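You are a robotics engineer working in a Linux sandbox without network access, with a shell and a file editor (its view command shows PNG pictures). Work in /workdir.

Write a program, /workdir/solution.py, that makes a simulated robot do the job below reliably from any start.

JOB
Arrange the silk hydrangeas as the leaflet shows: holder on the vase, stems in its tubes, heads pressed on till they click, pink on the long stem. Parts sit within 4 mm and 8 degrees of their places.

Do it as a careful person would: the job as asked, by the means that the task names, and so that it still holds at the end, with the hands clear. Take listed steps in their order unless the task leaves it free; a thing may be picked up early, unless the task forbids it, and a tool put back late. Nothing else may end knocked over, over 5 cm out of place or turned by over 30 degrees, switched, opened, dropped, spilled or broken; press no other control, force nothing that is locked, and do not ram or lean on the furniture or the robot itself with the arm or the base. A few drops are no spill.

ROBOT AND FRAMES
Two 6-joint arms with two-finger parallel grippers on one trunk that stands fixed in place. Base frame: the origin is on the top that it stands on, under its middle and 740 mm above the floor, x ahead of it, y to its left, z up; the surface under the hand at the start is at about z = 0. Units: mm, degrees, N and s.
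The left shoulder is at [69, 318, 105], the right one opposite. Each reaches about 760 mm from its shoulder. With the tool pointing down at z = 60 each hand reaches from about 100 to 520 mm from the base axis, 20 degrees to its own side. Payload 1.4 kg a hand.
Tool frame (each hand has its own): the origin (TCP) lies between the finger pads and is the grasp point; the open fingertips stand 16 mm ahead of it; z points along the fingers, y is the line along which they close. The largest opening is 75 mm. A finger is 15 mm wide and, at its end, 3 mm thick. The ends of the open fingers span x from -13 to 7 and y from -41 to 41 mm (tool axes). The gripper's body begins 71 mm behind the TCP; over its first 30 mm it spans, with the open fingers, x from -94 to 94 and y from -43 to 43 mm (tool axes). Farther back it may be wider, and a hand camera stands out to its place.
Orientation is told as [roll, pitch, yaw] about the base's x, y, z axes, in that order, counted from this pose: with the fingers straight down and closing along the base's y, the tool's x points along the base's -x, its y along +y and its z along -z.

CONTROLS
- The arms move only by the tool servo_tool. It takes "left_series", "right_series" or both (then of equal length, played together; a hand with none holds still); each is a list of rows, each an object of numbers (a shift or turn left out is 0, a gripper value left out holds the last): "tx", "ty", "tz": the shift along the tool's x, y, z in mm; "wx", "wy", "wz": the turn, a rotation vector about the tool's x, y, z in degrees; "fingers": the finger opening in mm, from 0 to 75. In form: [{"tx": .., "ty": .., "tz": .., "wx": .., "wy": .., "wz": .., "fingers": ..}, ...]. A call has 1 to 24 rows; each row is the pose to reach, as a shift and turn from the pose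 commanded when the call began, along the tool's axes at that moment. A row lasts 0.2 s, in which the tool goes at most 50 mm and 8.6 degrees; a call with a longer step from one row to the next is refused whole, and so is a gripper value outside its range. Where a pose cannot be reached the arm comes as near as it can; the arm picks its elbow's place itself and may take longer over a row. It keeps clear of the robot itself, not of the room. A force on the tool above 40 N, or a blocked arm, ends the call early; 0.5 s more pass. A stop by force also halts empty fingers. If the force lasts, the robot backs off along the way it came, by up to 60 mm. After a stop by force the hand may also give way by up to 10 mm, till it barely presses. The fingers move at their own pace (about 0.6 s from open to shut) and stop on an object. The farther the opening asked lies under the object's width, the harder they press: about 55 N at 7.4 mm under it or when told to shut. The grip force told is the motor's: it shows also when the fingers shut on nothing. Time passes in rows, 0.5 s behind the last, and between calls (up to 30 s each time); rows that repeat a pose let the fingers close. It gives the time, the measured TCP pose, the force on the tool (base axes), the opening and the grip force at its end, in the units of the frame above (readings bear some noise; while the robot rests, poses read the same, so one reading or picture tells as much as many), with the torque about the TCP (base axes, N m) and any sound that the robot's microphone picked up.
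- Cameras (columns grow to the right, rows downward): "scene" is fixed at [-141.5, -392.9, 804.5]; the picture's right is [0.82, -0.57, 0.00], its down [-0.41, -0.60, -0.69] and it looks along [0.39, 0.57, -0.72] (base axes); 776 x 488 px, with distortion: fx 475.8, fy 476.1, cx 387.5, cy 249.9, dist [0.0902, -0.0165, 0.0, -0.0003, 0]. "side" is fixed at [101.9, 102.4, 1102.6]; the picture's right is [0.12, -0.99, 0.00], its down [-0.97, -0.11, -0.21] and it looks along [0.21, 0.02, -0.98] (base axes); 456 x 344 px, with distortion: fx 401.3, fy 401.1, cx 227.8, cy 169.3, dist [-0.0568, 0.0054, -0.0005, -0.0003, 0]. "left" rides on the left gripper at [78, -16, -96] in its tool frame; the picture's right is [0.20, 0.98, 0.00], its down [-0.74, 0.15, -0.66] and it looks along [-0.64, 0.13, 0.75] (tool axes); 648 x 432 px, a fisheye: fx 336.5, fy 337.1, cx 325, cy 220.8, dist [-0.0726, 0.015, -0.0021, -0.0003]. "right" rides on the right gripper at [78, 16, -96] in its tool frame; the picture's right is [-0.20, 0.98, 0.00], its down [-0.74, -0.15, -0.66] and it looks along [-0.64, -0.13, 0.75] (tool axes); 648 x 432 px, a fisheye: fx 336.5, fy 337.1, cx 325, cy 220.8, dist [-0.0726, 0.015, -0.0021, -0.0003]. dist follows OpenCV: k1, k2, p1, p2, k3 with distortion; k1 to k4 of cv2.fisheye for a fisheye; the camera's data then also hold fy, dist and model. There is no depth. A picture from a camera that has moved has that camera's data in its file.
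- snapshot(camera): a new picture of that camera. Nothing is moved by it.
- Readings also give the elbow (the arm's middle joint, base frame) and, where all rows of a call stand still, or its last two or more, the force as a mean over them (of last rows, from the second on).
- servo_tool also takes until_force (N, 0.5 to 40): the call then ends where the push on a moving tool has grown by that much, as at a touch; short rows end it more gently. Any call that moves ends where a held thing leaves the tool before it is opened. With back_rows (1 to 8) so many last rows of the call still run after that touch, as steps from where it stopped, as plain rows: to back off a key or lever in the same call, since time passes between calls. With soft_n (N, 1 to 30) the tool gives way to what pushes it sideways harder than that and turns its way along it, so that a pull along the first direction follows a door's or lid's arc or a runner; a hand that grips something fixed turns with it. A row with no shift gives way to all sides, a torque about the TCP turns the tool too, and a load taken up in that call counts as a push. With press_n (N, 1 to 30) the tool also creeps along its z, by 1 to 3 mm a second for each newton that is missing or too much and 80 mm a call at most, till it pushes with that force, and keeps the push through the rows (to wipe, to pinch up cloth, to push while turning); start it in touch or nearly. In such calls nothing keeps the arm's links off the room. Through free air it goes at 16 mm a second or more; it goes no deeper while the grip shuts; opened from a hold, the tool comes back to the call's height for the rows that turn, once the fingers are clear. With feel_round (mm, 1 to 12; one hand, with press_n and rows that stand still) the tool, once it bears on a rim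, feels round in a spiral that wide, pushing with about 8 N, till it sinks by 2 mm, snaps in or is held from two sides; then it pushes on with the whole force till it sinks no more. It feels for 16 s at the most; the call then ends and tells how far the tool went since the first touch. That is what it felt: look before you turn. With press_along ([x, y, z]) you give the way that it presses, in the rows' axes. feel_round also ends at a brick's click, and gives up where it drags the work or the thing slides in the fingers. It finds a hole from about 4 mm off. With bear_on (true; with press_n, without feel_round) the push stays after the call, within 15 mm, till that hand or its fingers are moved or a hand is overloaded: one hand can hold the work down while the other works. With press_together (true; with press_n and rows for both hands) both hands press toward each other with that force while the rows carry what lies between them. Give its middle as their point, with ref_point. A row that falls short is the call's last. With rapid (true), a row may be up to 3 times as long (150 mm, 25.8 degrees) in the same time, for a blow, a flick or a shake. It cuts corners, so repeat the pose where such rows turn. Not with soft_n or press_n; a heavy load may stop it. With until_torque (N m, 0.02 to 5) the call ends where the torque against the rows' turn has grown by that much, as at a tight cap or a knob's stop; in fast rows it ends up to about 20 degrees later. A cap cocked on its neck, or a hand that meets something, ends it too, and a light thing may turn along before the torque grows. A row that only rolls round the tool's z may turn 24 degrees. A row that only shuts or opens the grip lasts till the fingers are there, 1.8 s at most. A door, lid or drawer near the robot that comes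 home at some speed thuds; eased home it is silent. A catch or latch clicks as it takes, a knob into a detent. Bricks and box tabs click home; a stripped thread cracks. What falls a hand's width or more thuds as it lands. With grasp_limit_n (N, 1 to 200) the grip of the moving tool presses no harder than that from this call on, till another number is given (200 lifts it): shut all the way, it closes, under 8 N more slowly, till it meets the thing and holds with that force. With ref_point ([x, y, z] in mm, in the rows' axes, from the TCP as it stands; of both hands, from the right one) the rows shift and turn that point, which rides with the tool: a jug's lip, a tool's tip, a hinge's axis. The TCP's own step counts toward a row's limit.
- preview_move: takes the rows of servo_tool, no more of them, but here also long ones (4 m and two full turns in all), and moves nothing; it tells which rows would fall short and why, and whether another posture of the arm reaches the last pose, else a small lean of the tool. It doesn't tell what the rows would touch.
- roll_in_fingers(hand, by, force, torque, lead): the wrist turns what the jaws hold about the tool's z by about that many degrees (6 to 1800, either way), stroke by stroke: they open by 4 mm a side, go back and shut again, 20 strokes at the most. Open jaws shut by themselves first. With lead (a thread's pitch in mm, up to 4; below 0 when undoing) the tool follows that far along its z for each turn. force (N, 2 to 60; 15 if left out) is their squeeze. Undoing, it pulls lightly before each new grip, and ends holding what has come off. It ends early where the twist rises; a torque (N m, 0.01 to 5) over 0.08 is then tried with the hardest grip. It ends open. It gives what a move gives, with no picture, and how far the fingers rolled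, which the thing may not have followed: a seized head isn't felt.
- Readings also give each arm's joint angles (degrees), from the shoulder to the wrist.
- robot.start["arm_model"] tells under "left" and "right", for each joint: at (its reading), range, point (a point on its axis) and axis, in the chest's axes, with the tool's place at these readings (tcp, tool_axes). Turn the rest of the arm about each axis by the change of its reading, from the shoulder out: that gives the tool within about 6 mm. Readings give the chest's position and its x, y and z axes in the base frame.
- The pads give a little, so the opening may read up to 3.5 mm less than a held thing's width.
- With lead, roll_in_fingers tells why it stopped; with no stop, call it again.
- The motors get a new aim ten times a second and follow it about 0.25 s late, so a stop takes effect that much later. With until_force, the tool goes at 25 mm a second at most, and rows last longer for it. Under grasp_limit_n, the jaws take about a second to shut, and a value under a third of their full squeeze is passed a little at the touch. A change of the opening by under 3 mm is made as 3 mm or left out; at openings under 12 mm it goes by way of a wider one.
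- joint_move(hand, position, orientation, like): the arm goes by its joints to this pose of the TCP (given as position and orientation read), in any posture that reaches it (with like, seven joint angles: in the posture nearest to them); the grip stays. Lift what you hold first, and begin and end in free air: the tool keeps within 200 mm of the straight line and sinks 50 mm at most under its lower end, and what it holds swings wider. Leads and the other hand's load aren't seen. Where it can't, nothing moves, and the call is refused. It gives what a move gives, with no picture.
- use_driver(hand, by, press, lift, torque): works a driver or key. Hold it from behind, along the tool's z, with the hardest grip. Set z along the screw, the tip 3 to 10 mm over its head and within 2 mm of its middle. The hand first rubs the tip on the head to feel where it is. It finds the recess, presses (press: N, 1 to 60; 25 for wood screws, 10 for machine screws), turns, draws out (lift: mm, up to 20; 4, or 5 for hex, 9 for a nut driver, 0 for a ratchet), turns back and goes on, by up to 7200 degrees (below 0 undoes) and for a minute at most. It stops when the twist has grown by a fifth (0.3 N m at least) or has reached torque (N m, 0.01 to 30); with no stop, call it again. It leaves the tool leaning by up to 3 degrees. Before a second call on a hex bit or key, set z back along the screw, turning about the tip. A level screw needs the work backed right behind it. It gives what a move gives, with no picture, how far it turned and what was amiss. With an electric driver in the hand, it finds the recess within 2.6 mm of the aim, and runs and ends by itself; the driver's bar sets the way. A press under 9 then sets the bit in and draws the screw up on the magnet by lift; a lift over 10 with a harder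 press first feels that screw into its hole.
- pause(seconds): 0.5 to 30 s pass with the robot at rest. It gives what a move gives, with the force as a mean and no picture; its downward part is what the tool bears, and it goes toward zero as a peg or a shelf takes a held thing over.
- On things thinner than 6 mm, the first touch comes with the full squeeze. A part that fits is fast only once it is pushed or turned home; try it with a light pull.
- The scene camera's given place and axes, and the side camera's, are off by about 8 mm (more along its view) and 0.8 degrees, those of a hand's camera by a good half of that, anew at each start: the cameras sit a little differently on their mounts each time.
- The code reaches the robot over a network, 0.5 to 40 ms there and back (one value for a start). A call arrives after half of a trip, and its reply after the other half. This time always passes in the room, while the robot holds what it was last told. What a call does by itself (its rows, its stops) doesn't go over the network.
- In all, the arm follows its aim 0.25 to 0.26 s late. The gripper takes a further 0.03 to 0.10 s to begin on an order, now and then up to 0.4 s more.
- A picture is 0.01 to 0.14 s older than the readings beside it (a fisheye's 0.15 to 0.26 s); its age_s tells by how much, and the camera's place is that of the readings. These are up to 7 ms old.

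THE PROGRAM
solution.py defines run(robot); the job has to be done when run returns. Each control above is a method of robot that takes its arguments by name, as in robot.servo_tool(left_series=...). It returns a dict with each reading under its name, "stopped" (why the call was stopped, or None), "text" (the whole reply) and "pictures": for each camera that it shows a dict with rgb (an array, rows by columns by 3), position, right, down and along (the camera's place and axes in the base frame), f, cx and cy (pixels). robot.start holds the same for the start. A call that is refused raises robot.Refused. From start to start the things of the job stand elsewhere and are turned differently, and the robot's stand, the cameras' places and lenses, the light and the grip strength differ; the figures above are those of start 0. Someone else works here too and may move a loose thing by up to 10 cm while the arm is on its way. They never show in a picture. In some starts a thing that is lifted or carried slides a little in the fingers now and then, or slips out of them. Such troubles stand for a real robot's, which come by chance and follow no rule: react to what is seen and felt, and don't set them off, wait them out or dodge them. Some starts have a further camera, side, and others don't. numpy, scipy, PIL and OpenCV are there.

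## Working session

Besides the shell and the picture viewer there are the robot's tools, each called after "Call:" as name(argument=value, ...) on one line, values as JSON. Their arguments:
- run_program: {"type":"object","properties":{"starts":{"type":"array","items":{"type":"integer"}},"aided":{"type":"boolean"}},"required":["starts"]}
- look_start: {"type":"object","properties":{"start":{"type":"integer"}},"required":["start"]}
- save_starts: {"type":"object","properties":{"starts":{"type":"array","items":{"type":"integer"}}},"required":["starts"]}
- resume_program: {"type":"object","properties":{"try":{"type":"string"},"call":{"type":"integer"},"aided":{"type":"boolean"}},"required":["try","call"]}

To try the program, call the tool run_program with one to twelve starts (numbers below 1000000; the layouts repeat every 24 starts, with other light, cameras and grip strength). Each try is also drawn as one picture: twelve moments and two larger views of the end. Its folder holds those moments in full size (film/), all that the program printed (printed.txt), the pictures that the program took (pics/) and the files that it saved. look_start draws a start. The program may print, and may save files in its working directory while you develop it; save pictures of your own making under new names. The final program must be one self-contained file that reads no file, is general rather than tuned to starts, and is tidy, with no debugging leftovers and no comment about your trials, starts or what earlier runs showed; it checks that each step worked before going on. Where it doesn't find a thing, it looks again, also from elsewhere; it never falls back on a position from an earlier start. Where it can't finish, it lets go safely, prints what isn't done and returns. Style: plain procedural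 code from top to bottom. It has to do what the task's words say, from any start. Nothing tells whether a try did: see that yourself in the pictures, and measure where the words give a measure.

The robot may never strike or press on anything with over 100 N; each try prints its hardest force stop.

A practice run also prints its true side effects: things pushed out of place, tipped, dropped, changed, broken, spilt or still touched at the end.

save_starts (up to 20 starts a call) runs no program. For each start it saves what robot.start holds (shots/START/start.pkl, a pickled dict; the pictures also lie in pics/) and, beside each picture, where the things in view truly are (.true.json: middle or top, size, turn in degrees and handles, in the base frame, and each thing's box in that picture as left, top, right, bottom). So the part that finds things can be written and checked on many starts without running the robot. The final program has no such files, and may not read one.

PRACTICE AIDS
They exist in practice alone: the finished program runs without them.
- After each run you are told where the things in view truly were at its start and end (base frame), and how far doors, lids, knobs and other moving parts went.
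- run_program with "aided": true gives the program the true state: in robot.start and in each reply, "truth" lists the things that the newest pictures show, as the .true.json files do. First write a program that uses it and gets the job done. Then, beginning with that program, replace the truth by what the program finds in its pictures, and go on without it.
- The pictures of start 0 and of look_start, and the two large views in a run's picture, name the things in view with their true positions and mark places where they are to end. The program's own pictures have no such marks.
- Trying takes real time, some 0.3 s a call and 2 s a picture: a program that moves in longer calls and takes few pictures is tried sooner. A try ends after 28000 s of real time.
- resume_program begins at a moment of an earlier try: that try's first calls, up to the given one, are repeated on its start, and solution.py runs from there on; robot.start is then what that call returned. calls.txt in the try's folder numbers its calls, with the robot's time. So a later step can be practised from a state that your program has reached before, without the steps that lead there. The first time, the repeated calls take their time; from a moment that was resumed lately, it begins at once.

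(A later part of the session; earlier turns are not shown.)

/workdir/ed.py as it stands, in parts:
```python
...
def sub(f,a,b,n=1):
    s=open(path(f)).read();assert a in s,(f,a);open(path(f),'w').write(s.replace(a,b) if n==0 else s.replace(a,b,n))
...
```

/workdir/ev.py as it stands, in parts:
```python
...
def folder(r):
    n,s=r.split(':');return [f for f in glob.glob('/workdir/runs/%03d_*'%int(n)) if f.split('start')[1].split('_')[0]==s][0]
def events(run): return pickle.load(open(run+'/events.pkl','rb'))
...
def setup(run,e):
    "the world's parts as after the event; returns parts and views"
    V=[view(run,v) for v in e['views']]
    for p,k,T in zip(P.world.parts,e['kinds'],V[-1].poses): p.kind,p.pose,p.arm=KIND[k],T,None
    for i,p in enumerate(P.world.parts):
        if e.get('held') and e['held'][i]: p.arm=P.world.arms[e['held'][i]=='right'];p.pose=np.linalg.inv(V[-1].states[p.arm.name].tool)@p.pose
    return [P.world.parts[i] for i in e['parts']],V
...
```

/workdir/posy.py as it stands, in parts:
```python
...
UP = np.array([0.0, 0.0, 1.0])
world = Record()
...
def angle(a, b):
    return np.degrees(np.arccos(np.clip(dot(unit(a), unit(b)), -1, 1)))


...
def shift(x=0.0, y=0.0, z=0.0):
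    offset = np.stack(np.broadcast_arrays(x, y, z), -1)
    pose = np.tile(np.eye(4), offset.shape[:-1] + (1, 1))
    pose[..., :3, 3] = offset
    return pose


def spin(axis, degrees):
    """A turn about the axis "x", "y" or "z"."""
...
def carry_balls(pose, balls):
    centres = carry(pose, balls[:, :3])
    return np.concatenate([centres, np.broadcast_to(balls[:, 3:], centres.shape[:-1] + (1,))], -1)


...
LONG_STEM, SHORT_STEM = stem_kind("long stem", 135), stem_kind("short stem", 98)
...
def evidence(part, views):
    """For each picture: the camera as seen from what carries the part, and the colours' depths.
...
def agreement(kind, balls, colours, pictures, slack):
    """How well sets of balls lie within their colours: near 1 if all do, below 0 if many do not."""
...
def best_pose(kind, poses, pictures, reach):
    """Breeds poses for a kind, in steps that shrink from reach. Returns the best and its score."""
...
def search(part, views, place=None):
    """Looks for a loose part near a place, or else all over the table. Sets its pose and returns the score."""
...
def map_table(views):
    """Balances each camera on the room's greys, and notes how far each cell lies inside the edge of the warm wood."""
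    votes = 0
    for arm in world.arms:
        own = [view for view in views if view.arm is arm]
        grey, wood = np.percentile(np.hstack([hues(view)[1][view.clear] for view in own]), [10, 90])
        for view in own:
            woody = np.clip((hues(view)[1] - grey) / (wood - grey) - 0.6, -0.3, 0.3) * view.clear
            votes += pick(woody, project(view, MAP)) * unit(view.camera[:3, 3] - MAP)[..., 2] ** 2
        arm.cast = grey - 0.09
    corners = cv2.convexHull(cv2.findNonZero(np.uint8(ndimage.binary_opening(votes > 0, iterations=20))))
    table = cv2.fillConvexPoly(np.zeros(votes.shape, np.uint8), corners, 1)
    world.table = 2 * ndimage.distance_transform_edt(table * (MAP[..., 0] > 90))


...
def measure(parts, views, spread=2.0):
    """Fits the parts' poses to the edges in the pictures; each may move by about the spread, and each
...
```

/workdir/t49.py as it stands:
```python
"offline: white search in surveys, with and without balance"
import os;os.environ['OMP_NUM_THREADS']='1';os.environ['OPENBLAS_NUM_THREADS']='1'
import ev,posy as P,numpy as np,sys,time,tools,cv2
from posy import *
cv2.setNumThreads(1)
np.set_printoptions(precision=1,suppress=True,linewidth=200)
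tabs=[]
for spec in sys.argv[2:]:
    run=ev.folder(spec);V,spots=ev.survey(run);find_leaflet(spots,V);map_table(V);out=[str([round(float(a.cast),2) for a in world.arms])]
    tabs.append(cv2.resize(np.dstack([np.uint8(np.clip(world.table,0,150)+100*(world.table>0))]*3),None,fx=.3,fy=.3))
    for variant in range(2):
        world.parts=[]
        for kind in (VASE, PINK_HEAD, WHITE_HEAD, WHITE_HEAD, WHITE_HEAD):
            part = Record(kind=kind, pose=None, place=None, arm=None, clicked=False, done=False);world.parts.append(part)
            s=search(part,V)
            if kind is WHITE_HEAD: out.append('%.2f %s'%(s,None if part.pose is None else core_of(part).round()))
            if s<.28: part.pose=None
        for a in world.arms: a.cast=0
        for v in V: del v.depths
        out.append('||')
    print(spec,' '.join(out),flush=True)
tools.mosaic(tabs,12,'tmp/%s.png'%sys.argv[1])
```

```bash
cd /workdir && cat dev2.py ev.py tr.sh build.py ed.py dev_solution.py solution.py; cat t47.py; cat tmp/o1.txt tmp/o2.txt
```

```text
"tracing wrapper for development runs"
import os;os.environ['OMP_NUM_THREADS']='1';os.environ['OPENBLAS_NUM_THREADS']='1'
import pickle,time,sys,traceback,copy,resource,numpy as np,cv2
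cv2.setNumThreads(1)
import posy as P
np.set_printoptions(precision=1,suppress=True,linewidth=200)
W=P.world;trace=open('trace.txt','w',buffering=1);events=[];depth=[0];state=P.Record(t=0,calls=0,pics=0,truth=None)
def say(*a): print('%5.0f %4d'%(state.t,state.calls),'  '*depth[0]+' '.join(map(str,a)),file=trace)
class Logger:
    def __init__(s,robot): s.r=robot;s.start=robot.start;s.Refused=robot.Refused;s.log=[];s.spent=0
    def __getattr__(s,name):
        def f(**k):
            t=time.time();r=getattr(s.r,name)(**k);s.spent+=time.time()-t;state.calls+=1;state.t=r.get('t',state.t)
            rr=dict(r);rr['pictures']={c:{a:b for a,b in v.items() if a!='rgb'} for c,v in r.get('pictures',{}).items()}
            s.log.append((name,k,rr,[a.sent for a in W.arms]))
            if name=='servo_tool' and sys._getframe(2).f_code.co_name=='press': h=next(iter(k))[:-7];say('push',np.array(r[h+'_position']),np.array(r[h+'_force']))
            if name=='snapshot': state.pics+=1;state.truth=r.get('truth')
            if r.get('stopped') or any(w in r['text'] for w in ('heard','out of reach')): say('!!',r.get('stopped'),'|',' '.join(l for l in r['text'].split('\n') if not l.startswith(('left','right','chest','t:','stops so')))[:300])
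            return r
        return f
def brief(x):
    if isinstance(x,P.Record):
        if hasattr(x,'kind'): return '<%s %d>'%(x.kind.name,[p is x for p in W.parts].index(True))
        if hasattr(x,'mount'): return x.name
        if hasattr(x,'rgb'): return 'v%d%s'%(x.number,x.arm.name[0])
        if hasattr(x,'grip'): return 'plan(%s cost %.1f grip %s)'%(x.arm.name,x.cost,P.to_step(x.grip))
    if isinstance(x,np.ndarray): return str(x) if x.size<8 else '.'
    if isinstance(x,(list,tuple)): return '['+' '.join(map(brief,x))+']' if len(x)<6 else '[..]'
    if isinstance(x,(float,np.floating)): return '%.2f'%x
    return str(x)
def where(p):
    if p.pose is None: return 'none'
    T=P.pose_of(p);return '%s az %.0f tilt %.1f%s'%(T[:3,3],np.degrees(np.arctan2(T[1,2],T[0,2])),P.angle(T[:3,2],P.UP),'')
def keep(name,parts,views):
    events.append(dict(name=name,t=state.t,call=state.calls,parts=[[p is x for p in W.parts].index(True) for x in parts],kinds=[p.kind.name for p in W.parts],held=[p.arm and p.arm.name for p in W.parts],truth=state.truth,
        views=[dict(number=v.number,arm=v.arm.name,camera=v.camera,lens=v.lens,focal=v.focal,centre=v.centre,states=copy.deepcopy(v.states),poses=[None if p.pose is None else P.pose_of(p,v) for p in W.parts]) for v in views]))
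def wrap(name,enter=False,after=None):
    if not hasattr(P,name): return
    f=getattr(P,name)
    def g(*a,**k):
        if enter: say(name,*map(brief,a));depth[0]+=1
        t=time.process_time();before=[p.pose for p in W.parts] if hasattr(W,'parts') else []
        try: r=f(*a,**k)
        except P.Setback as e:
            say(name,'SETBACK',e);raise
        finally: depth[0]-=enter
        extra=after(r,a,before) if after else ''
        t=time.process_time()-t
        if extra is not None and (not enter or r is not None or extra): say(name,*(() if enter else [brief(x) for x in a if brief(x)!='.']),'' if r is None else '-> '+brief(r),extra,'(%.0fs)'%t if t>1.5 else '')
        return r
    setattr(P,name,g)
def moved(p,before):
    b=before[[q is p for q in W.parts].index(True)]
    return where(p)+('' if b is None or p.pose is None else ' moved %s'%P.to_step(np.linalg.inv(b)@p.pose))
def a_snap(r,a,b): r.number=state.calls
def a_confirm(r,a,b): keep('confirm',[a[0]],a[1]);return ' '.join(notes)+' => '+moved(a[0],b)+(notes.clear() or '')
notes=[]
def a_like(r,a,b): notes.append('(fit %.2f cov %.2f)'%(getattr(a[0],'fit',0),r))
def a_measure(r,a,b):
    if len(a[0])<2: return None
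    keep('measure',a[0],a[1]);return ' ; '.join(moved(p,b)+' fit %.2f'%p.fit for p in a[0])
def a_hold(r,a,b):
    if depth[0]>1 and len(a)>1: say('hold',a[0].name,'width %.1f'%a[0].width)
def install_hooks():
    wrap('snapshot',after=a_snap);wrap('confirm',after=a_confirm);wrap('coverage',after=a_like);wrap('measure',after=a_measure);wrap('hold',after=a_hold)
    wrap('search',after=lambda r,a,b:where(a[0]));wrap('creep',after=lambda r,a,b:'F %s'%np.array(W.readings[a[0].name+'_force']));wrap('misfit')
    wrap('choose',after=lambda r,a,b:None if sys._getframe(2).f_code.co_name=='stopover' else '');wrap('reset_command');wrap('keep_apart',after=lambda r,a,b:str(W.gap));wrap('lose');wrap('make_room',after=lambda r,a,b:None if r else 'PARKED');wrap('press');wrap('find_way',after=lambda r,a,b:'NO WAY' if r is None else None)
    for n in 'take_stock length_of install locate take lift lay_down put_in line_up sight press_on draw_back stopover plan_for twist locate_vase clear_hands'.split(): wrap(n,True)
def checkpoint(name):
    r=W.robot;W.robot=None
    saved=[(p,getattr(p,'views',[])) for p in W.parts]
    for p,_ in saved: p.views=[]
    pickle.dump((W,P.dice.bit_generator.state,state.calls),open(f'ck_{state.calls}.pkl','wb'));W.robot=r;say('checkpoint',name)
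    for p,v in saved: p.views=v
def restore(path,robot):
    w,d,state.calls=pickle.load(open(path,'rb'));W.__dict__.update(w.__dict__);W.robot=robot;P.dice.bit_generator.state=d
    import ev;kinds=ev.KIND
    for p in W.parts: p.kind=kinds[p.kind.name];p.__dict__.setdefault('place',None);p.__dict__.setdefault('offers',0)
    W.__dict__.setdefault('gap',10.)
    for a in W.arms: a.__dict__.setdefault('cast',0.)
def logged(robot,f):
    install_hooks();L=Logger(robot);t0=time.time();inner=P.install
    def install(part,*a):
        W.count=getattr(W,'count',0);checkpoint([p is part for p in W.parts].index(True));W.count+=1
        try: return inner(part,*a)
        finally: save()
    def save(): pickle.dump(L.log,open('log.pkl','wb'));pickle.dump(events,open('events.pkl','wb'))
    P.install=install
    try: f(L)
    except P.Setback as e: print("GAVE UP",e)
    except Exception: traceback.print_exc(file=sys.stdout,limit=-3)
    finally:
        save();print('calls',state.calls,'pics',state.pics,'real %.0f robot %.0f cpu %.0f mem %d'%(time.time()-t0,L.spent,time.process_time(),resource.getrusage(0).ru_maxrss/1e3))
def resume(robot,spec,call):
    "the world as it was after a call of an earlier whole run"
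    import glob,ev
    run=ev.folder(spec);L=ev.log(run);first=int(open(run+'/first.txt').read()) if os.path.exists(run+'/first.txt') else 0
    cks=[(int(l.split()[1]),l.split()[-1]) for l in open(run+'/trace.txt') if ' checkpoint ' in l and int(l.split()[1])<=call]
    path=f'{run}/ck_{cks[-1][0]}.pkl' if cks else open(run+'/from.txt').read();restore(path,robot);at=state.calls
    open('from.txt','w').write(path);open('first.txt','w').write(str(call))
    for n,k,r,s in L[max(at-first,0):call-first]:
        if 'left_position' in r: P.take_readings(r)
    if call>at:
        for a,s in zip(W.arms,L[call-first][3]): a.sent=s
        e=[e for e in ev.events(run) if e['call']<=call][-1];v=e['views'][-1]
        for p,T,h in zip(W.parts,v['poses'],e['held']):
            p.pose,p.arm=T,None
            if h: p.arm=W.arms[h=='right'];p.arm.held=p;p.pose=np.linalg.inv(v['states'][h].tool)@T
    state.calls=call
def carry_on(spec,call):
    "a program that goes on from a checkpoint"
    def go(robot):
        resume(robot,spec,call);inner=P.install;skip=[W.count]
        def install(*a):
            if skip[0]: skip[0]-=1
            else: inner(*a)
        P.install=install;lv=P.locate_vase;P.locate_vase=lambda:None if skip[0] else lv()
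        P.set_up=P.take_stock=lambda *a:None;P.look_round=lambda:None;P.run(robot)
    return go

def with_drops(plan):
    "practice only: opens the fingers part way along a carry; plan maps a part's index to the share of the way"
    inner=P.sweep
    def sweep(arm,way,pace=32.,settle=0):
        k=None if arm.held is None else [p is arm.held for p in W.parts].index(True)
        if k not in plan: return inner(arm,way,pace,settle)
        q=P.true_joints(arm);share=plan.pop(k);inner(arm,[q+share*(way[0]-q)],pace,0);say('DROP',k,P.core_of(arm.held))
        P.hold(arm,2,fingers=75);P.hold(arm,1,fingers=0);raise P.Setback('dropped on purpose')
    P.sweep=sweep
def start_number(): return int(os.getcwd().split('start')[-1].split('_')[0]) if 'start' in os.getcwd() else -1
"views of logged events:  ev.py RUN CALL[,CALL] [half] "
import os;os.environ['OMP_NUM_THREADS']='1'
import sys,pickle,glob,numpy as np,cv2,dev,tools,posy as P
KIND={k.name:k for k in (P.VASE,P.HOLDER,P.LONG_STEM,P.SHORT_STEM,P.PINK_HEAD,P.WHITE_HEAD,P.flower_kind(P.LONG_STEM,P.PINK_HEAD),P.flower_kind(P.SHORT_STEM,P.WHITE_HEAD))}
def folder(r):
    n,s=r.split(':');return [f for f in glob.glob('/workdir/runs/%03d_*'%int(n)) if f.split('start')[1].split('_')[0]==s][0]
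def events(run): return pickle.load(open(run+'/events.pkl','rb'))
def log(run): return pickle.load(open(run+'/log.pkl','rb'))
def world(run):
    ck=sorted(glob.glob(run+'/ck_*.pkl'),key=os.path.getmtime)
    if not ck: ck=[open(run+'/from.txt').read()]
    w=pickle.load(open(ck[-1],'rb'))[0];P.world.__dict__.update(w.__dict__)
    for p in P.world.parts: p.kind=KIND[p.kind.name]
    for a in P.world.arms: a.__dict__.setdefault('cast',0.)
    P.world.__dict__.setdefault('gap',10.)
_files={}
def image(run,number,arm):
    if run not in _files:
        L=log(run);first=int(open(run+'/first.txt').read()) if os.path.exists(run+'/first.txt') else 0
        calls=[first+i+1 for i,e in enumerate(L) if e[0]=='snapshot']
        F=sorted((f for f in glob.glob(run+'/pics/*.png') if not f.split('/')[-1].startswith('000')),key=lambda f:int(f.split('/')[-1].split('_')[0]))
        _files[run]=dict(zip(calls,F[-len(calls):] if first else F))
    return tools.rd(_files[run][number]) if number in _files[run] else np.zeros((432,648,3),np.uint8)
def view(run,v):
    arm=P.world.arms[v['arm']=='right'];V=P.Record(**v);V.arm=arm;V.rgb=image(run,v['number'],v['arm']);P.develop(V);V.camera=v['camera'];V.states=v['states'];return V
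def setup(run,e):
    "the world's parts as after the event; returns parts and views"
    V=[view(run,v) for v in e['views']]
    for p,k,T in zip(P.world.parts,e['kinds'],V[-1].poses): p.kind,p.pose,p.arm=KIND[k],T,None
    for i,p in enumerate(P.world.parts):
        if e.get('held') and e['held'][i]: p.arm=P.world.arms[e['held'][i]=='right'];p.pose=np.linalg.inv(V[-1].states[p.arm.name].tool)@p.pose
    return [P.world.parts[i] for i in e['parts']],V
def find(run,call,name=None): return [e for e in events(run) if e['call']==call and name in (None,e['name'])][-1]
def survey(run,calibrated=True):
    "the first 34 views of a run, with the arms calibrated (cached)"
    L=log(run)
    if L[0][0]=='start': L=L[1:]
    R=P.Record(start=next(e[2] for e in L if 'left_position' in e[2]));P.set_up(R);V=[]
    F=sorted((f for f in glob.glob(run+'/pics/*.png') if not f.split('/')[-1].startswith('000')),key=lambda f:int(f.split('/')[-1].split('_')[0]))
    for i,(n,k,r,sent) in enumerate(L):
        if n=='snapshot':
            r['pictures'][k['camera']]['rgb']=tools.rd(F[len(V)]);R.snapshot=lambda camera:r
            V.append(P.snapshot(P.world.arms[k['camera']=='right']));V[-1].number=i+1;V[-1].arm.sample=V[-1]
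            if len(V)==34: break
        elif 'left_position' in r: P.take_readings(r)
    if not os.path.exists(run+'/cal2.pkl'):
        spots=P.calibrate(V);pickle.dump(([a.calibration for a in P.world.arms],spots),open(run+'/cal2.pkl','wb'))
    c,spots=pickle.load(open(run+'/cal2.pkl','rb'))
    for a,k in zip(P.world.arms,c): a.calibration=k
    for v in V: P.develop(v)
    return V,spots
if __name__=='__main__':
    half=float(sys.argv[1]);balls='b' in sys.argv[2];ims=[];cols=int(sys.argv[2][-1])
    for spec in sys.argv[3:]:
        r,calls=spec.split('@');run=folder(r);world(run)
        for c in calls.split(','):
            parts,V=setup(run,find(run,int(c)))
            for v in V[-3:]:
                T=P.pose_of(parts[0],v);X=T[:3,3] if len(parts)>1 else P.carry(T,parts[0].kind.core[None,:3])[0]
                im=dev.overlay(v,parts,X,half,360,balls=balls,edges='n' not in sys.argv[2]);cv2.putText(im,'%s v%d%s %.0f'%(r,v.number,v.arm.name[0],np.linalg.norm(v.camera[:3,3]-X)),(4,14),0,.5,(255,255,255),1);ims.append(im)
    tools.mosaic(ims,cols,'tmp/a.png')
#!/bin/bash
# tr.sh RUN:START FROMCALL TOCALL
d=$(python -c "
import glob;n,s='$1'.split(':');print([f for f in glob.glob('/workdir/runs/%03d_*'%int(n)) if f.split('start')[1].split('_')[0]==s][0])")
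awk -v a=${2:-0} -v b=${3:-99999} '$2>=a && $2<=b' $d/trace.txt | cut -c7- | sed -E 's/ +/ /g; s/\[ /[/g; s/ \]/]/g; s/(short|long) stem/stem/g; s/ head / /g' | grep -v -E "(line_up|put_in|install|take|sight) SETBACK" | cut -c1-${4:-230}
import glob
open('/workdir/posy.py','w').write(''.join(open(f).read() for f in sorted(glob.glob('/workdir/src/*.py'))))
import re,glob
def path(f): return glob.glob('/workdir/src/'+f+'*')[0]
def sub(f,a,b,n=1):
    s=open(path(f)).read();assert a in s,(f,a);open(path(f),'w').write(s.replace(a,b) if n==0 else s.replace(a,b,n))
def swap(f,name,new):
    "replace a top-level function"
    s=open(path(f)).read();m=re.search(r'^def %s\(.*?(?=^\S|\Z)'%name,s,re.S|re.M) ;a=m.start()
    m2=re.compile(r'\n\n\n(?=\S|\Z)').search(s,a);b=m2.end() if m2 else len(s)
    open(path(f),'w').write(s[:a]+(new.strip('\n')+'\n\n\n' if new else '')+s[b:])
import sys;sys.path.insert(0,'/workdir')
import dev2,posy
def run(robot): dev2.logged(robot,posy.run)
import sys,os;sys.path.insert(0,'/workdir')
import dev2,posy
def run(robot):
    n=int(os.getcwd().split('start')[-1].split('_')[0])
    if n==36: dev2.with_drops({2:.15,3:.3,4:.1})
    if n==38: dev2.with_drops({1:.5,6:.1,7:.7,2:.6})
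    dev2.logged(robot,posy.run)
"redo logged confirms of heads"
import sys,ev,numpy as np,cv2,tools,dev,posy as P
from posy import *
np.set_printoptions(precision=1,suppress=True,linewidth=200)
ims=[]
for spec in sys.argv[1:]:
    r,calls=spec.split('@');run=ev.folder(r);ev.world(run)
    for c in calls.split(','):
        e=[e for e in ev.events(run) if e['call']==int(c) and 'head' in e['kinds'][e['parts'][0]] and e['name']=='confirm'][0]
        (part,),V=ev.setup(run,e);b=part.pose;ok=confirm(part,V,12);print(r,c,ok,'%.2f'%part.fit,part.pose[:3,3],'tilt %.0f'%angle(part.pose[:3,2],UP),'turned %.0f'%angle(part.pose[:3,2],b[:3,2]))
        for v in V[:2]: ims.append(dev.overlay(v,[part],core_of(part),70,200))
tools.mosaic(ims,8,'tmp/a.png')
27:38 [0.01, -0.05] 0.55 [ 412. -163.   61.] 0.49 [413. -44.  57.] -9.00 None || 0.71 [412. -42.  65.] 0.68 [ 411. -164.   67.] -9.00 None ||
27:36 [-0.02, -0.06] 0.55 [ 410. -212.   60.] 0.56 [409. -86.  58.] -9.00 None || 0.73 [ 407. -211.   62.] 0.66 [409. -88.  58.] -9.00 None ||
27:0 [-0.02, -0.06] 0.75 [ 385. -145.   60.] 0.57 [350. -27.  63.] -9.00 None || 0.75 [ 385. -145.   60.] 0.74 [350. -22.  59.] -9.00 None ||
26:43 [0.03, 0.06] 0.63 [ 412. -275.   59.] 0.55 [ 429. -397.   58.] -9.00 None || 0.42 [ 413. -275.   58.] 0.30 [ 431. -398.   57.] -9.00 None ||
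26:18 [0.05, 0.04] 0.76 [ 333. -291.   62.] 0.62 [ 334. -418.   65.] -9.00 None || 0.68 [ 333. -291.   62.] 0.53 [ 335. -417.   65.] -9.00 None ||
25:20 [0.09, 0.05] 0.67 [402. -83.  57.] 0.63 [ 398. -207.   59.] -9.00 None || 0.48 [402. -81.  52.] 0.45 [ 397. -207.   61.] -9.00 None ||
26:31 [-0.01, 0.02] 0.67 [ 467. -274.   59.] 0.65 [ 488. -153.   59.] -9.00 None || 0.66 [ 487. -151.   59.] 0.63 [ 468. -274.   58.] -9.00 None ||
25:1 [0.04, -0.03] 0.69 [ 421. -288.   58.] 0.56 [ 400. -412.   60.] 0.13 [ 412. -301.   79.] || 0.72 [ 420. -288.   58.] 0.61 [ 402. -413.   58.] -9.00 None ||
```

```bash
cd /workdir && cat tmp/o1.txt tmp/o2.txt | cut -c1-150 | tail -n +4; ./tr.sh 27:22 0 330 200 | grep -v snapshot | tail -40
```

```text
27:16 [-0.02, -0.02] 0.68 [ 394. -204.   61.] 0.57 [376. -82.  61.] -9.00 None || 0.71 [ 395. -206.   58.] 0.64 [376. -81.  60.] -9.00 None ||
26:43 [0.03, 0.06] 0.63 [ 412. -275.   59.] 0.55 [ 429. -397.   58.] -9.00 None || 0.42 [ 413. -275.   58.] 0.30 [ 431. -398.   57.] -9.00 None ||
26:18 [0.05, 0.04] 0.76 [ 333. -291.   62.] 0.62 [ 334. -418.   65.] -9.00 None || 0.68 [ 333. -291.   62.] 0.53 [ 335. -417.   65.] -9.00 None ||
25:20 [0.09, 0.05] 0.67 [402. -83.  57.] 0.63 [ 398. -207.   59.] -9.00 None || 0.48 [402. -81.  52.] 0.45 [ 397. -207.   61.] -9.00 None ||
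26:31 [-0.01, 0.02] 0.67 [ 467. -274.   59.] 0.65 [ 488. -153.   59.] -9.00 None || 0.66 [ 487. -151.   59.] 0.63 [ 468. -274.   58.] -9.00 None ||
25:1 [0.04, -0.03] 0.69 [ 421. -288.   58.] 0.56 [ 400. -412.   60.] 0.13 [ 412. -301.   79.] || 0.72 [ 420. -288.   58.] 0.61 [ 402. -413.   58.] -9.
26:30 [-0.03, -0.01] 0.71 [ 347. -174.   60.] 0.70 [ 341. -297.   56.] -9.00 None || 0.73 [ 341. -296.   55.] 0.73 [ 347. -175.   61.] 0.15 [ 330. -28
 252 hold left width 0.0
 255 confirm <holder 1> [v251r v255l] 4 -> True (fit 0.68 cov 0.97) => [396.6 202.7 80.5] az 50 tilt 0.3 moved [-0.8 0.9 -3.3 -1.4 -0.8 -0.4] 
 255 confirm <vase 0> [v251r v255l] 4 -> True (fit 0.62 cov 0.95) => [395.9 202.4 81.9] az -117 tilt 0.0 moved [-1.3 1. 1.9 -0. 0. 0.] 
 255 measure [<holder 1> <vase 0>] [v251r v255l] 1.50 [396.2 202.8 80.3] az 12 tilt 0.8 moved [-0.4 0.1 -0.2 0.1 0.6 0.] fit 0.62 ; [396.7 202.8 81.6] az 68 tilt 0.0 moved [0.8 0.4 -0.4 -0. 0. 0.] fit
 255 misfit <holder 1> -> [0.5 1.2 0.8 0.] 
 255 checkpoint 5
 255 install <stem 5> <holder 1> .
 257 misfit <stem 5> -> [285.1 127.1 55.6 81.9] 
 257 locate <stem 5>
 265 confirm <stem 5> [v260l v265l] -> True (fit 0.58 cov 0.88) => [243.7 454.9 13.2] az -101 tilt 49.3 moved [-0.5 -0.9 0.7 -0.5 -0.4 0.6] 
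 265 misfit <stem 5> -> [285.6 126.6 55. 81.3] 
 265 misfit <stem 5> -> [285.6 126.6 55. 81.3] 
 265 plan_for <stem 5>
 265 choose <stem 5> -> plan(left cost 2.9 grip [58.4 0. 59.1 20.1 -131. -8.9]) 
 265 plan_for -> plan(left cost 2.9 grip [58.4 0. 59.1 20.1 -131. -8.9]) 
 265 take <stem 5> plan(left cost 2.9 grip [58.4 0. 59.1 20.1 -131. -8.9])
 272 hold left width 21.9
 273 confirm <stem 5> [v260l v265l v273l] 1 -> True (fit 0.58 cov 0.89) (fit 0.59 cov 0.90) => [243.9 454.7 13.7] az -102 tilt 49.3 moved [-0.2 0.2 0.5 0.6 0. 0.7] 
 280 creep left -> [-0.3 -0.5 1.7 0.9 -0.7 0.4] F [-0.2 2.5 3.1] 
 281 hold left width 8.1
 281 lift <stem 5>
 291 creep left 6 2 -> [-0. 0.3 0.1 0.6 0.7 1.] F [-1.7 -1.8 -3.1] 
 292 confirm <stem 5> [v292l] 1.50 -> True (fit 0.82 cov 0.94) => [243.8 455.7 65.2] az -102 tilt 49.9 moved [-0.3 -0.6 -1.2 -0.1 -0. 0.2] 
 292 choose <stem 5> None 2.00 -> plan(left cost 1.3 grip [60.6 -0.2 57. 18.8 -130.5 -8.3]) 
 292 put_in <stem 5> plan(left cost 1.3 grip [60.6 -0.2 57. 18.8 -130.5 -8.3])
 296 line_up <stem 5> .
 296 sight <stem 5> False
 301 find_way right [71.2 38.4 120.1 -69.3 53.2 105.3] NO WAY (4s)
 307 confirm <stem 5> [v301r v306r v307l] 4 -> True (fit 0.90 cov 0.97) => [425. 203.6 143.8] az 4 tilt 18.0 moved [1.2 -0.4 -0.9 -0.7 0.4 0.] 
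 307 confirm <holder 1> [v301r v306r v307l] 4 -> True (fit 0.68 cov 0.97) => [397.8 201.9 79.8] az 30 tilt 0.7 moved [1.6 -0.9 -0.5 -0.2 -0.2 -0.] 
 307 measure [<stem 5> <holder 1>] [v301r v306r v307l] 1.50 [425.6 204.3 143.6] az 4 tilt 18.0 moved [0.6 0.7 0. 0.1 -0.1 0.] fit 0.85 ; [397.7 201.8 79.8] az 33 tilt 0.7 moved [-0.1 -0. 0. -0. -0. 0.
 307 choose <stem 5> None [0.] 0.50 -> plan(left cost 1.3 grip [60.1 -0.5 59. 18.4 -130.1 -8.9]) 
 313 creep left 10 0.80 -> [-0.3 -0.4 0.5 -0.1 1.5 1.] F [0.5 0.4 0.7] 
 313 sight <stem 5> True
 320 confirm <stem 5> [v314r v319r v320l] 1.50 -> True (fit 0.90 cov 0.99) => [420.8 201.9 126.9] az 1 tilt 19.1 moved [-0.4 -0.3 -0.2 0. -0. 0.2] 
 320 confirm <holder 1> [v314r v319r v320l] 1.50 -> True (fit 0.72 cov 0.97) => [397.3 202.2 79.8] az -1 tilt 0.6 moved [-0.4 0.4 -0. 0.4 -0. 0.1] 
 320 measure [<stem 5> <holder 1>] [v314r v319r v320l] 1.50 [420.7 202. 126.8] az 2 tilt 19.2 moved [-0. 0. -0.1 -0.1 0.1 -0.] fit 0.90 ; [397.2 202.2 79.9] az -4 tilt 0.6 moved [-0.1 -0. 0.1 0. 0. -0
 320 choose <stem 5> None [0.] 0.50 -> plan(left cost 1.3 grip [60.6 -0.6 58.8 18.2 -130.1 -8.8]) 
 325 creep left 10 0.80 -> [0.1 0.4 0.9 -0. 1.6 0.5] F [-2.1 0.4 -3.7] 
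 325 line_up -> . (8s)
```

```bash
cd /workdir && pkill -f t49.py; PYTHONPATH=/workdir python - <<'E'
from ed import *
sub('46',"arm.cast = grey - 0.09","arm.cast = max(grey - 0.09, 0)")
E
python build.py
cat > t50.py <<'E'
"merits of a lying stem's four readings"
import sys,ev,numpy as np,cv2,tools,dev,posy as P
from posy import *
np.set_printoptions(precision=2,suppress=True,linewidth=200)
for r in sys.argv[1:]:
    run=ev.folder(r);ev.world(run);seen=set()
    for e in ev.events(run):
        if e['name']!='confirm' or 'stem' not in e['kinds'][e['parts'][0]] or e['parts'][0] in seen or len(e['views'])<2: continue
        seen.add(e['parts'][0]);(part,),V=ev.setup(run,e);b=part.pose
        if b is None: continue
        pictures=evidence(part,V);out=[]
        for kind in (SHORT_STEM,LONG_STEM):
            part.kind=kind
            for flip in (0,1):
                g=b[None] if not flip else b@shift(z=47)@spin('x',180)@shift(z=-47+np.array([-15,-7,0,7,15]))
                part.pose=best_pose(kind,g,pictures,5)[0];measure([part],V)
                s=agreement(kind,carry_balls(part.pose,kind.balls),kind.colours,pictures,2.)
                out.append('%.2f/%.2f=%.2f'%(part.fit,s,part.fit+.3*s))
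        print(r,e['call'],e['parts'],'tilt %.0f'%angle(b[:3,2],UP),' | '.join(out),flush=True)
        if len(seen)==3: break
E
(python t50.py 27:22 27:0 27:16 27:21 27:23 27:30 > tmp/o1.txt 2>&1 &) ; ls runs | tail -30 | tr '\n' ' '; python t50.py 26:43 26:18 26:31 25:20 25:1 26:35 ; cat tmp/o1.txt
```

```text
022_start5 022_start8 022_start9 023_start0 023_start1 024_start1 025_start1 025_start10 025_start17 025_start18 025_start20 025_start3 025_start4 025_start5 026_start18 026_start26 026_start30 026_start31 026_start35 026_start36 026_start38 026_start43 027_start0 027_start16 027_start21 027_start22 027_start23 027_start30 027_start36 027_start38 26:43 138 [5] tilt 89 0.85/0.75=1.07 | 0.60/0.58=0.77 | 0.58/0.30=0.67 | 0.65/0.15=0.70
26:43 149 [6] tilt 49 0.64/0.78=0.88 | 0.73/0.76=0.96 | 0.88/0.77=1.11 | 0.59/0.31=0.68
26:43 162 [7] tilt 47 0.80/0.74=1.02 | 0.62/0.72=0.84 | 0.55/0.26=0.63 | 0.50/0.26=0.58
26:18 136 [5] tilt 89 0.65/0.62=0.84 | 0.40/0.49=0.54 | 0.40/0.12=0.43 | 0.35/0.07=0.37
26:18 149 [6] tilt 49 0.79/0.78=1.02 | 0.57/0.73=0.79 | 0.45/0.27=0.53 | 0.44/0.23=0.51
26:18 160 [7] tilt 47 0.57/0.75=0.79 | 0.54/0.70=0.75 | 0.82/0.77=1.05 | 0.35/0.42=0.47
26:31 136 [5] tilt 70 0.79/0.78=1.02 | 0.56/0.75=0.79 | 0.48/0.28=0.56 | 0.48/0.31=0.58
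26:31 149 [6] tilt 48 0.80/0.80=1.04 | 0.61/0.75=0.83 | 0.48/0.37=0.59 | 0.50/0.29=0.58
26:31 160 [7] tilt 116 0.60/0.80=0.84 | 0.62/0.70=0.83 | 0.83/0.79=1.06 | 0.34/0.52=0.49
25:20 134 [5] tilt 50 0.57/0.76=0.80 | 0.65/0.71=0.87 | 0.84/0.73=1.06 | 0.56/0.24=0.63
25:20 144 [6] tilt 57 0.47/0.03=0.48 | 0.41/-0.24=0.34 | 0.38/-0.37=0.27 | 0.32/-0.59=0.14
25:20 173 [7] tilt 49 0.76/0.71=0.97 | 0.63/0.61=0.81 | 0.49/0.23=0.56 | 0.51/0.14=0.55
25:1 136 [5] tilt 49 0.79/0.70=1.00 | 0.59/0.67=0.79 | 0.52/0.23=0.58 | 0.53/0.21=0.59
25:1 145 [6] tilt 49 0.83/0.75=1.06 | 0.54/0.56=0.71 | 0.52/0.64=0.71 | 0.53/-0.02=0.52
25:1 154 [7] tilt 50 0.64/0.68=0.84 | 0.70/0.53=0.86 | 0.89/0.66=1.09 | 0.56/0.06=0.58
26:35 250 [7] tilt 88 0.79/0.60=0.97 | 0.63/0.46=0.77 | 0.54/0.11=0.57 | 0.63/0.03=0.64
26:35 262 [5] tilt 50 0.63/0.79=0.87 | 0.67/0.78=0.90 | 0.79/0.81=1.03 | 0.58/0.35=0.69
26:35 273 [6] tilt 45 0.83/0.76=1.06 | 0.62/0.73=0.84 | 0.54/0.27=0.62 | 0.58/0.27=0.66
27:22 138 [5] tilt 50 0.86/0.80=1.10 | 0.61/0.75=0.83 | 0.56/0.33=0.66 | 0.56/0.27=0.64
27:22 151 [6] tilt 57 0.85/0.79=1.09 | 0.64/0.76=0.87 | 0.51/0.30=0.60 | 0.64/0.34=0.74
27:22 162 [7] tilt 64 0.61/0.31=0.70 | 0.72/0.73=0.94 | 0.58/-0.11=0.54 | 0.87/0.67=1.07
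27:0 138 [5] tilt 56 0.80/0.79=1.04 | 0.57/0.75=0.80 | 0.49/0.28=0.57 | 0.46/0.29=0.55
27:0 153 [6] tilt 51 0.76/0.80=1.00 | 0.61/0.75=0.83 | 0.55/0.37=0.66 | 0.50/0.30=0.59
27:0 162 [7] tilt 50 0.64/0.82=0.89 | 0.72/0.76=0.95 | 0.88/0.82=1.12 | 0.56/0.30=0.65
27:16 138 [5] tilt 51 0.69/0.78=0.92 | 0.74/0.73=0.95 | 0.84/0.76=1.06 | 0.65/0.29=0.74
27:16 149 [6] tilt 47 0.82/0.79=1.06 | 0.64/0.76=0.87 | 0.51/0.30=0.60 | 0.58/0.28=0.67
27:16 160 [7] tilt 50 0.85/0.79=1.08 | 0.66/0.75=0.88 | 0.54/0.30=0.63 | 0.50/0.25=0.57
27:21 138 [5] tilt 50 0.68/0.77=0.91 | 0.68/0.75=0.91 | 0.92/0.74=1.14 | 0.58/0.25=0.66
27:21 149 [6] tilt 50 0.78/0.80=1.02 | 0.60/0.79=0.84 | 0.44/0.31=0.54 | 0.46/0.34=0.56
27:21 160 [7] tilt 49 0.84/0.77=1.07 | 0.62/0.72=0.84 | 0.53/0.27=0.62 | 0.54/0.27=0.62
27:23 138 [5] tilt 50 0.67/0.78=0.90 | 0.69/0.73=0.90 | 0.87/0.76=1.10 | 0.58/0.26=0.66
27:23 149 [6] tilt 49 0.81/0.79=1.05 | 0.65/0.78=0.88 | 0.50/0.31=0.60 | 0.58/0.30=0.68
27:23 158 [7] tilt 50 0.81/0.76=1.04 | 0.62/0.68=0.83 | 0.52/0.25=0.60 | 0.53/0.26=0.60
27:30 136 [5] tilt 56 0.51/0.76=0.74 | 0.60/0.73=0.82 | 0.85/0.75=1.07 | 0.61/0.36=0.72
27:30 149 [6] tilt 49 0.69/0.80=0.93 | 0.58/0.76=0.81 | 0.48/0.35=0.58 | 0.47/0.30=0.56
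27:30 162 [7] tilt 51 0.80/0.76=1.03 | 0.61/0.73=0.83 | 0.53/0.32=0.62 | 0.54/0.27=0.62
```

```bash
cd /workdir && cat t13.py; ./tr.sh 27:36 0 9999 170 | grep -v snapshot | grep -n -E "DROP|no grip|checkpoint|search|confirm <white" | tail -32
```

```text
"offline planning on the truth-like layouts of the surveys"
import os;os.environ['OMP_NUM_THREADS']='1';os.environ['OPENBLAS_NUM_THREADS']='1'
import dev,tools,sys,pickle,time
from posy import *
def layout(s):
    R=type('R',(),{})();R.start=tools.start(s);set_up(R);T=tools.truth(s);P={}
    world.table=np.full(MAP.shape[:2],200.);world.table[(abs(MAP[...,1]-60)>560)]=0
    for t in T:
        c=np.array(t['centre']);n=t['name']
        if n=='leaflet': world.leaflet=Record(pose=frame(c-[15,0,0],heading(t['yaw']-90,31),heading(t['yaw'])),half_width=213,top=272)
        if 'board' in n and t['size'][2]>30:
            world.sockets=np.array([(*(c+spin('z',t['yaw']+90)[:3,:3]@[x,y,0])[:2],z,11) for x,y in ((-50,-48),(-50,72),(70,-12)) for z in (14,25)])
        k={'posy vase':VASE,'stem holder':HOLDER,'long flower stem':LONG_STEM,'short flower stem':SHORT_STEM,'hydrangea head':WHITE_HEAD}.get(n)
        if k is None: continue
        if 'flower' in n:
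            up=-1 if 65<t['tilt']<100 else 1
            pose=shift(*c)@spin('z',t['yaw'])@spin('y',t['tilt'])@spin('z',90-90*up)@shift(-19.5,0,-k.length/2)
        else: pose=shift(*c)@spin('z',t['yaw'])@spin('y',t['tilt'])@shift(z={'v':40,'h':-17.5,'w':-35.5}[k.name[0]])
        b=carry_balls(pose,k.balls);low=(b[:,2]-b[:,3]).min()
        if 'flower' in n and not -1<low<9: pose[2,3]-=low
        p=Record(kind=k,pose=pose,arm=None,support=None,tried=[]);world.parts.append(p);P.setdefault(k.name,[]).append(p)
    return P
for s in map(int,sys.argv[1:]):
    P=layout(s);out=[];t0=time.time()
    if len(world.parts)<8: print(s,'missing');continue
    def do(p,sup,seat):
        p.support,p.seat=sup,seat;tag='';plan=None
        for _ in range(3):
            try: plan=plan_for(p)
            except Setback: tag+='x';continue
            if norm(plan.goal[:3,3]-(sup.pose@seat)[:3,3])<5: break
            p.pose=plan.goal;tag+='*%s%.1f>'%(plan.arm.name[0],plan.cost);plan=None
        if plan is None: out.append('FAIL');p.pose=sup.pose@seat;return
        if 'stem' in p.kind.name and plan is not None and abs(to_step(inv(sup.pose@seat)@plan.goal)[5])>6:
            tag+='T%.0f'%to_step(inv(sup.pose@seat)@plan.goal)[5];p.pose=plan.goal;plan=choose(p,p.pose,*seats(p,20000));tag+='>%.0f'%to_step(inv(sup.pose@seat)@plan.goal)[5]
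        out.append('%s%s %.1f/%3d'%(tag,plan.arm.name[0],plan.cost,np.degrees(np.arctan2(plan.grip[0,2],-plan.grip[2,2]))));p.pose=plan.goal
        if 'stem' in p.kind.name: p.pose=sup.pose@seat@shift(z=15)@spin('y',4)@shift(z=-15)
        if 'head' in p.kind.name:
            q=joints_for(plan.arm,stations(plan.grip,plan.goal,32.5));lead=lead_for(q[0],plan.grip[:3,3],-plan.goal[:3,2]);out[-1]+=' f%.0f,%.0f t%.0f'%(leeway(plan.arm,q).min(),leeway(plan.arm,q[0]+18*lead),angle(plan.goal[:3,2],sup.pose[:3,2]))
    H=P['holder'][0];do(H,P['vase'][0],np.eye(4))
    order=np.argsort(-(H.pose@TUBES)[:,0,3]);st=P['long stem']+P['short stem']
    for p,k in zip(st,order): do(p,H,TUBES[k]@shift(z=-TUBE_DEPTH))
    for h,p in zip(P['white head'],st): do(h,p,shift(z=p.kind.length-PIN))
    print(s,P['vase'][0].pose[:2,3],' | '.join(out),'%.0fs'%(time.time()-t0),flush=True)
734:2132 search <white 4> [v2129r v2132l] [407.6 -207.4 92.9] -> 0.17 [481. -168.8 52.8] az 125 tilt 154.6 
735:2138 search <white 4> [v2129r v2132l v2135r v2138r] [407.6 -207.4 92.9] -> -9 none 
736:2144 search <white 4> [..] [407.6 -207.4 92.9] -> -9 none 
737:2152 search <white 4> [..] None -> 0.27 [518.6 201.5 34.6] az 57 tilt 15.3 
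738:2165 confirm <white 4> [v2157l v2162l v2165l] -> False (fit 0.00 cov 0.45) => [518.6 201.5 34.6] az 57 tilt 15.3 moved [-0. 0. 0. 0. 0. -0.] 
739:2175 search <white 4> [..] None -> -9 none 
740:2181 search <white 4> [..] None -> 0.24 [416. 68.7 66.3] az -17 tilt 51.1 
741:2187 search <white 4> [..] None -> -9 none 
742:2193 search <white 4> [..] None -> -9 none 
743:2199 search <white 4> [..] None -> 0.55 [423.8 -118.1 78.4] az -95 tilt 173.3 
744:2208 confirm <white 4> [v2202l v2205r v2208r] -> True (fit 0.79 cov 0.64) => [423. -120.3 77.9] az -110 tilt 175.9 moved [2.3 -0.1 0.8 -1.9 -2.2 -0.] 
748:2208 plan_for SETBACK no grip brings the white to its place
752:2227 confirm <white 4> [v2221r v2224r v2227r] -> True (fit 0.78 cov 0.85) => [423.8 -118.8 78.6] az -155 tilt 177.1 moved [-1.7 -0.2 -0.9 -2.1 -2. -0.] 
756:2227 plan_for SETBACK no grip brings the white to its place
760:2248 confirm <white 4> [v2240r v2245r v2248r] -> True (fit 0.73 cov 0.76) => [423.5 -119.3 78.6] az -168 tilt 175.3 moved [0.6 0.1 0. -1.9 0.6 0.] 
764:2248 plan_for SETBACK no grip brings the white to its place
769:2267 confirm <white 4> [v2261r v2264r v2267r] -> True (fit 0.67 cov 0.83) => [423.9 -119.7 78.3] az -158 tilt 178.3 moved [0.1 -0.6 0.3 2.6 -1.5 0.] 
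773:2267 plan_for SETBACK no grip brings the white to its place
777:2284 confirm <white 4> [v2278r v2281r v2284r] -> True (fit 0.73 cov 0.94) => [422.9 -119.7 78.3] az 3 tilt 179.1 moved [0.5 1. 0. 2. -1.7 0.] 
781:2284 plan_for SETBACK no grip brings the white to its place
785:2305 confirm <white 4> [v2297r v2302r v2305r] -> True (fit 0.66 cov 0.92) => [423.9 -119.6 79.] az -150 tilt 178.6 moved [-0.5 -0.9 -0.7 -1.6 1.5 0.] 
789:2305 plan_for SETBACK no grip brings the white to its place
793:2324 confirm <white 4> [v2318r v2321r v2324r] -> True (fit 0.75 cov 0.68) => [422. -119.6 79.2] az -161 tilt 177.0 moved [0.7 1.7 -0.1 -1.4 0.9 0.] 
797:2324 plan_for SETBACK no grip brings the white to its place
801:2345 confirm <white 4> [v2337r v2342r v2345r] -> True (fit 0.74 cov 0.90) => [422.4 -119.8 78.8] az 169 tilt 177.3 moved [0.1 -0.5 0.4 -0.4 -1.4 -0.] 
805:2345 plan_for SETBACK no grip brings the white to its place
809:2364 confirm <white 4> [v2358r v2361r v2364r] -> True (fit 0.63 cov 0.80) => [423.8 -119.4 79.8] az 168 tilt 177.9 moved [-0.9 -1. -1.1 0.5 -0.2 0.] 
813:2364 plan_for SETBACK no grip brings the white to its place
817:2385 confirm <white 4> [v2379r v2382r v2385r] -> True (fit 0.68 cov 0.85) => [422.4 -120. 78.1] az 84 tilt 178.1 moved [1.1 1. 1.8 1.5 -2.2 0.] 
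821:2385 plan_for SETBACK no grip brings the white to its place
825:2402 confirm <white 4> [v2396r v2399r v2402r] -> True (fit 0.66 cov 0.76) => [423.3 -119.3 77.9] az -144 tilt 176.9 moved [-1. -0.6 0.2 -1. 4.4 0.] 
829:2402 plan_for SETBACK no grip brings the white to its place
```

```bash
cd /workdir && for d in runs/025_* runs/026_* runs/027_*; do echo -n "$d: "; python - "$d" <<'E'
import sys,re,numpy as np
out=[];prev=''
for l in open(sys.argv[1]+'/trace.txt'):
    m=re.search(r'confirm <(.*?)> \[v\d+\w\] 1.50 -> (\w+).*moved \[(.*?)\]',l)
    m2=re.search(r'confirm <(.*?)> \[v\d+\w v\d+\w v\d+\w\] (4|1.50) -> (\w+).*moved \[(.*?)\]',l)
    for mm in (m,m2):
        if mm:
            v=np.array(mm.groups()[-1].split(),float)
            if np.linalg.norm(v[:3])>5 or np.linalg.norm(v[3:])>7: out.append('%s@%s %.0fmm %.0fdeg'%(mm.group(1),l.split()[1],np.linalg.norm(v[:3]),np.linalg.norm(v[3:])))
print('; '.join(out))
E
done
```

```text
runs/025_start1: short stem 5@547 5mm 8deg; pink head 2@1240 1mm 10deg
runs/025_start10: pink head 2@1332 1mm 23deg; white head 4@1675 0mm 23deg; white head 4@1708 1mm 10deg; white head 4@1732 10mm 17deg; white head 4@1757 8mm 5deg; white head 4@1795 0mm 14deg
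runs/025_start17: short stem 6@1384 5mm 11deg; short stem 6@1394 4mm 13deg; holder 1@1394 7mm 4deg; pink head 2@1564 0mm 25deg; white head 3@1740 9mm 3deg; white head 3@1753 4mm 20deg; white head 3@1776 9mm 6deg; white head 4@1924 0mm 21deg
runs/025_start18: 
runs/025_start20: pink head 2@1017 1mm 28deg; pink head 2@1045 0mm 15deg; pink head 2@1091 1mm 8deg; pink head 2@1124 2mm 37deg; white head 3@1196 3mm 31deg; white head 3@1211 4mm 16deg
runs/025_start3: short stem 7@1244 2mm 7deg; short stem 7@1254 2mm 9deg; pink head 2@1766 2mm 15deg; white head 3@1953 3mm 21deg; white head 3@1968 3mm 8deg; white head 3@2048 1mm 38deg
runs/025_start4: pink head 2@1150 0mm 41deg; white head 4@1470 2mm 34deg; white head 4@1498 2mm 17deg
runs/025_start5: pink head 2@1185 1mm 30deg; pink head 2@1196 3mm 9deg; pink head 2@1262 1mm 10deg; white head 4@1554 1mm 12deg
runs/026_start18: white head 4@1104 8mm 10deg; white head 4@1119 8mm 6deg
runs/026_start26: white head 3@943 6mm 3deg
runs/026_start30: short stem 7@692 3mm 13deg
runs/026_start31: short stem 5@427 10mm 8deg
runs/026_start35: long stem 5@420 7mm 10deg; short stem 7@860 2mm 24deg
runs/026_start36: long stem 7@646 3mm 8deg; short stem 5@890 1mm 8deg; short stem 6@1096 11mm 3deg; white head 3@1658 21mm 15deg; white head 3@1707 10mm 14deg; white head 3@1726 22mm 27deg; white head 3@1930 50mm 16deg
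runs/026_start38: 
runs/026_start43: short stem 7@769 1mm 10deg; pink head 2@870 4mm 8deg; pink flower 6@965 7mm 2deg; short stem 7@1571 6mm 2deg; white head 4@1584 6mm 5deg; short stem 7@1598 7mm 6deg
runs/027_start0: white head 3@900 5mm 7deg; white flower 5@1052 6mm 3deg; white flower 5@1265 6mm 2deg
runs/027_start16: holder 1@312 5mm 5deg
runs/027_start21: long stem 5@297 5mm 3deg; short stem 6@448 6mm 6deg; short stem 6@461 5mm 4deg; short stem 7@696 2mm 18deg; short stem 7@707 1mm 8deg; pink flower 5@1283 2mm 15deg; pink flower 5@1345 5mm 2deg
runs/027_start22: short stem 7@629 16mm 8deg; holder 1@640 3mm 8deg; short stem 7@690 8mm 6deg; holder 1@690 5mm 8deg; short stem 7@719 6mm 6deg; holder 1@719 4mm 8deg; holder 1@746 6mm 14deg; short stem 7@766 5mm 1deg; short stem 7@940 6mm 4deg
runs/027_start23: short stem 6@634 6mm 4deg; short stem 7@735 3mm 8deg; short stem 7@750 3mm 9deg; white flower 7@1366 6mm 2deg
runs/027_start30: white head 3@986 7mm 17deg; white flower 7@1228 8mm 4deg
runs/027_start36: short stem 5@1338 9mm 11deg; short stem 5@1381 2mm 7deg; pink head 2@1592 13mm 10deg; pink head 2@1605 15mm 14deg; white head 3@1816 7mm 7deg
runs/027_start38: 
```

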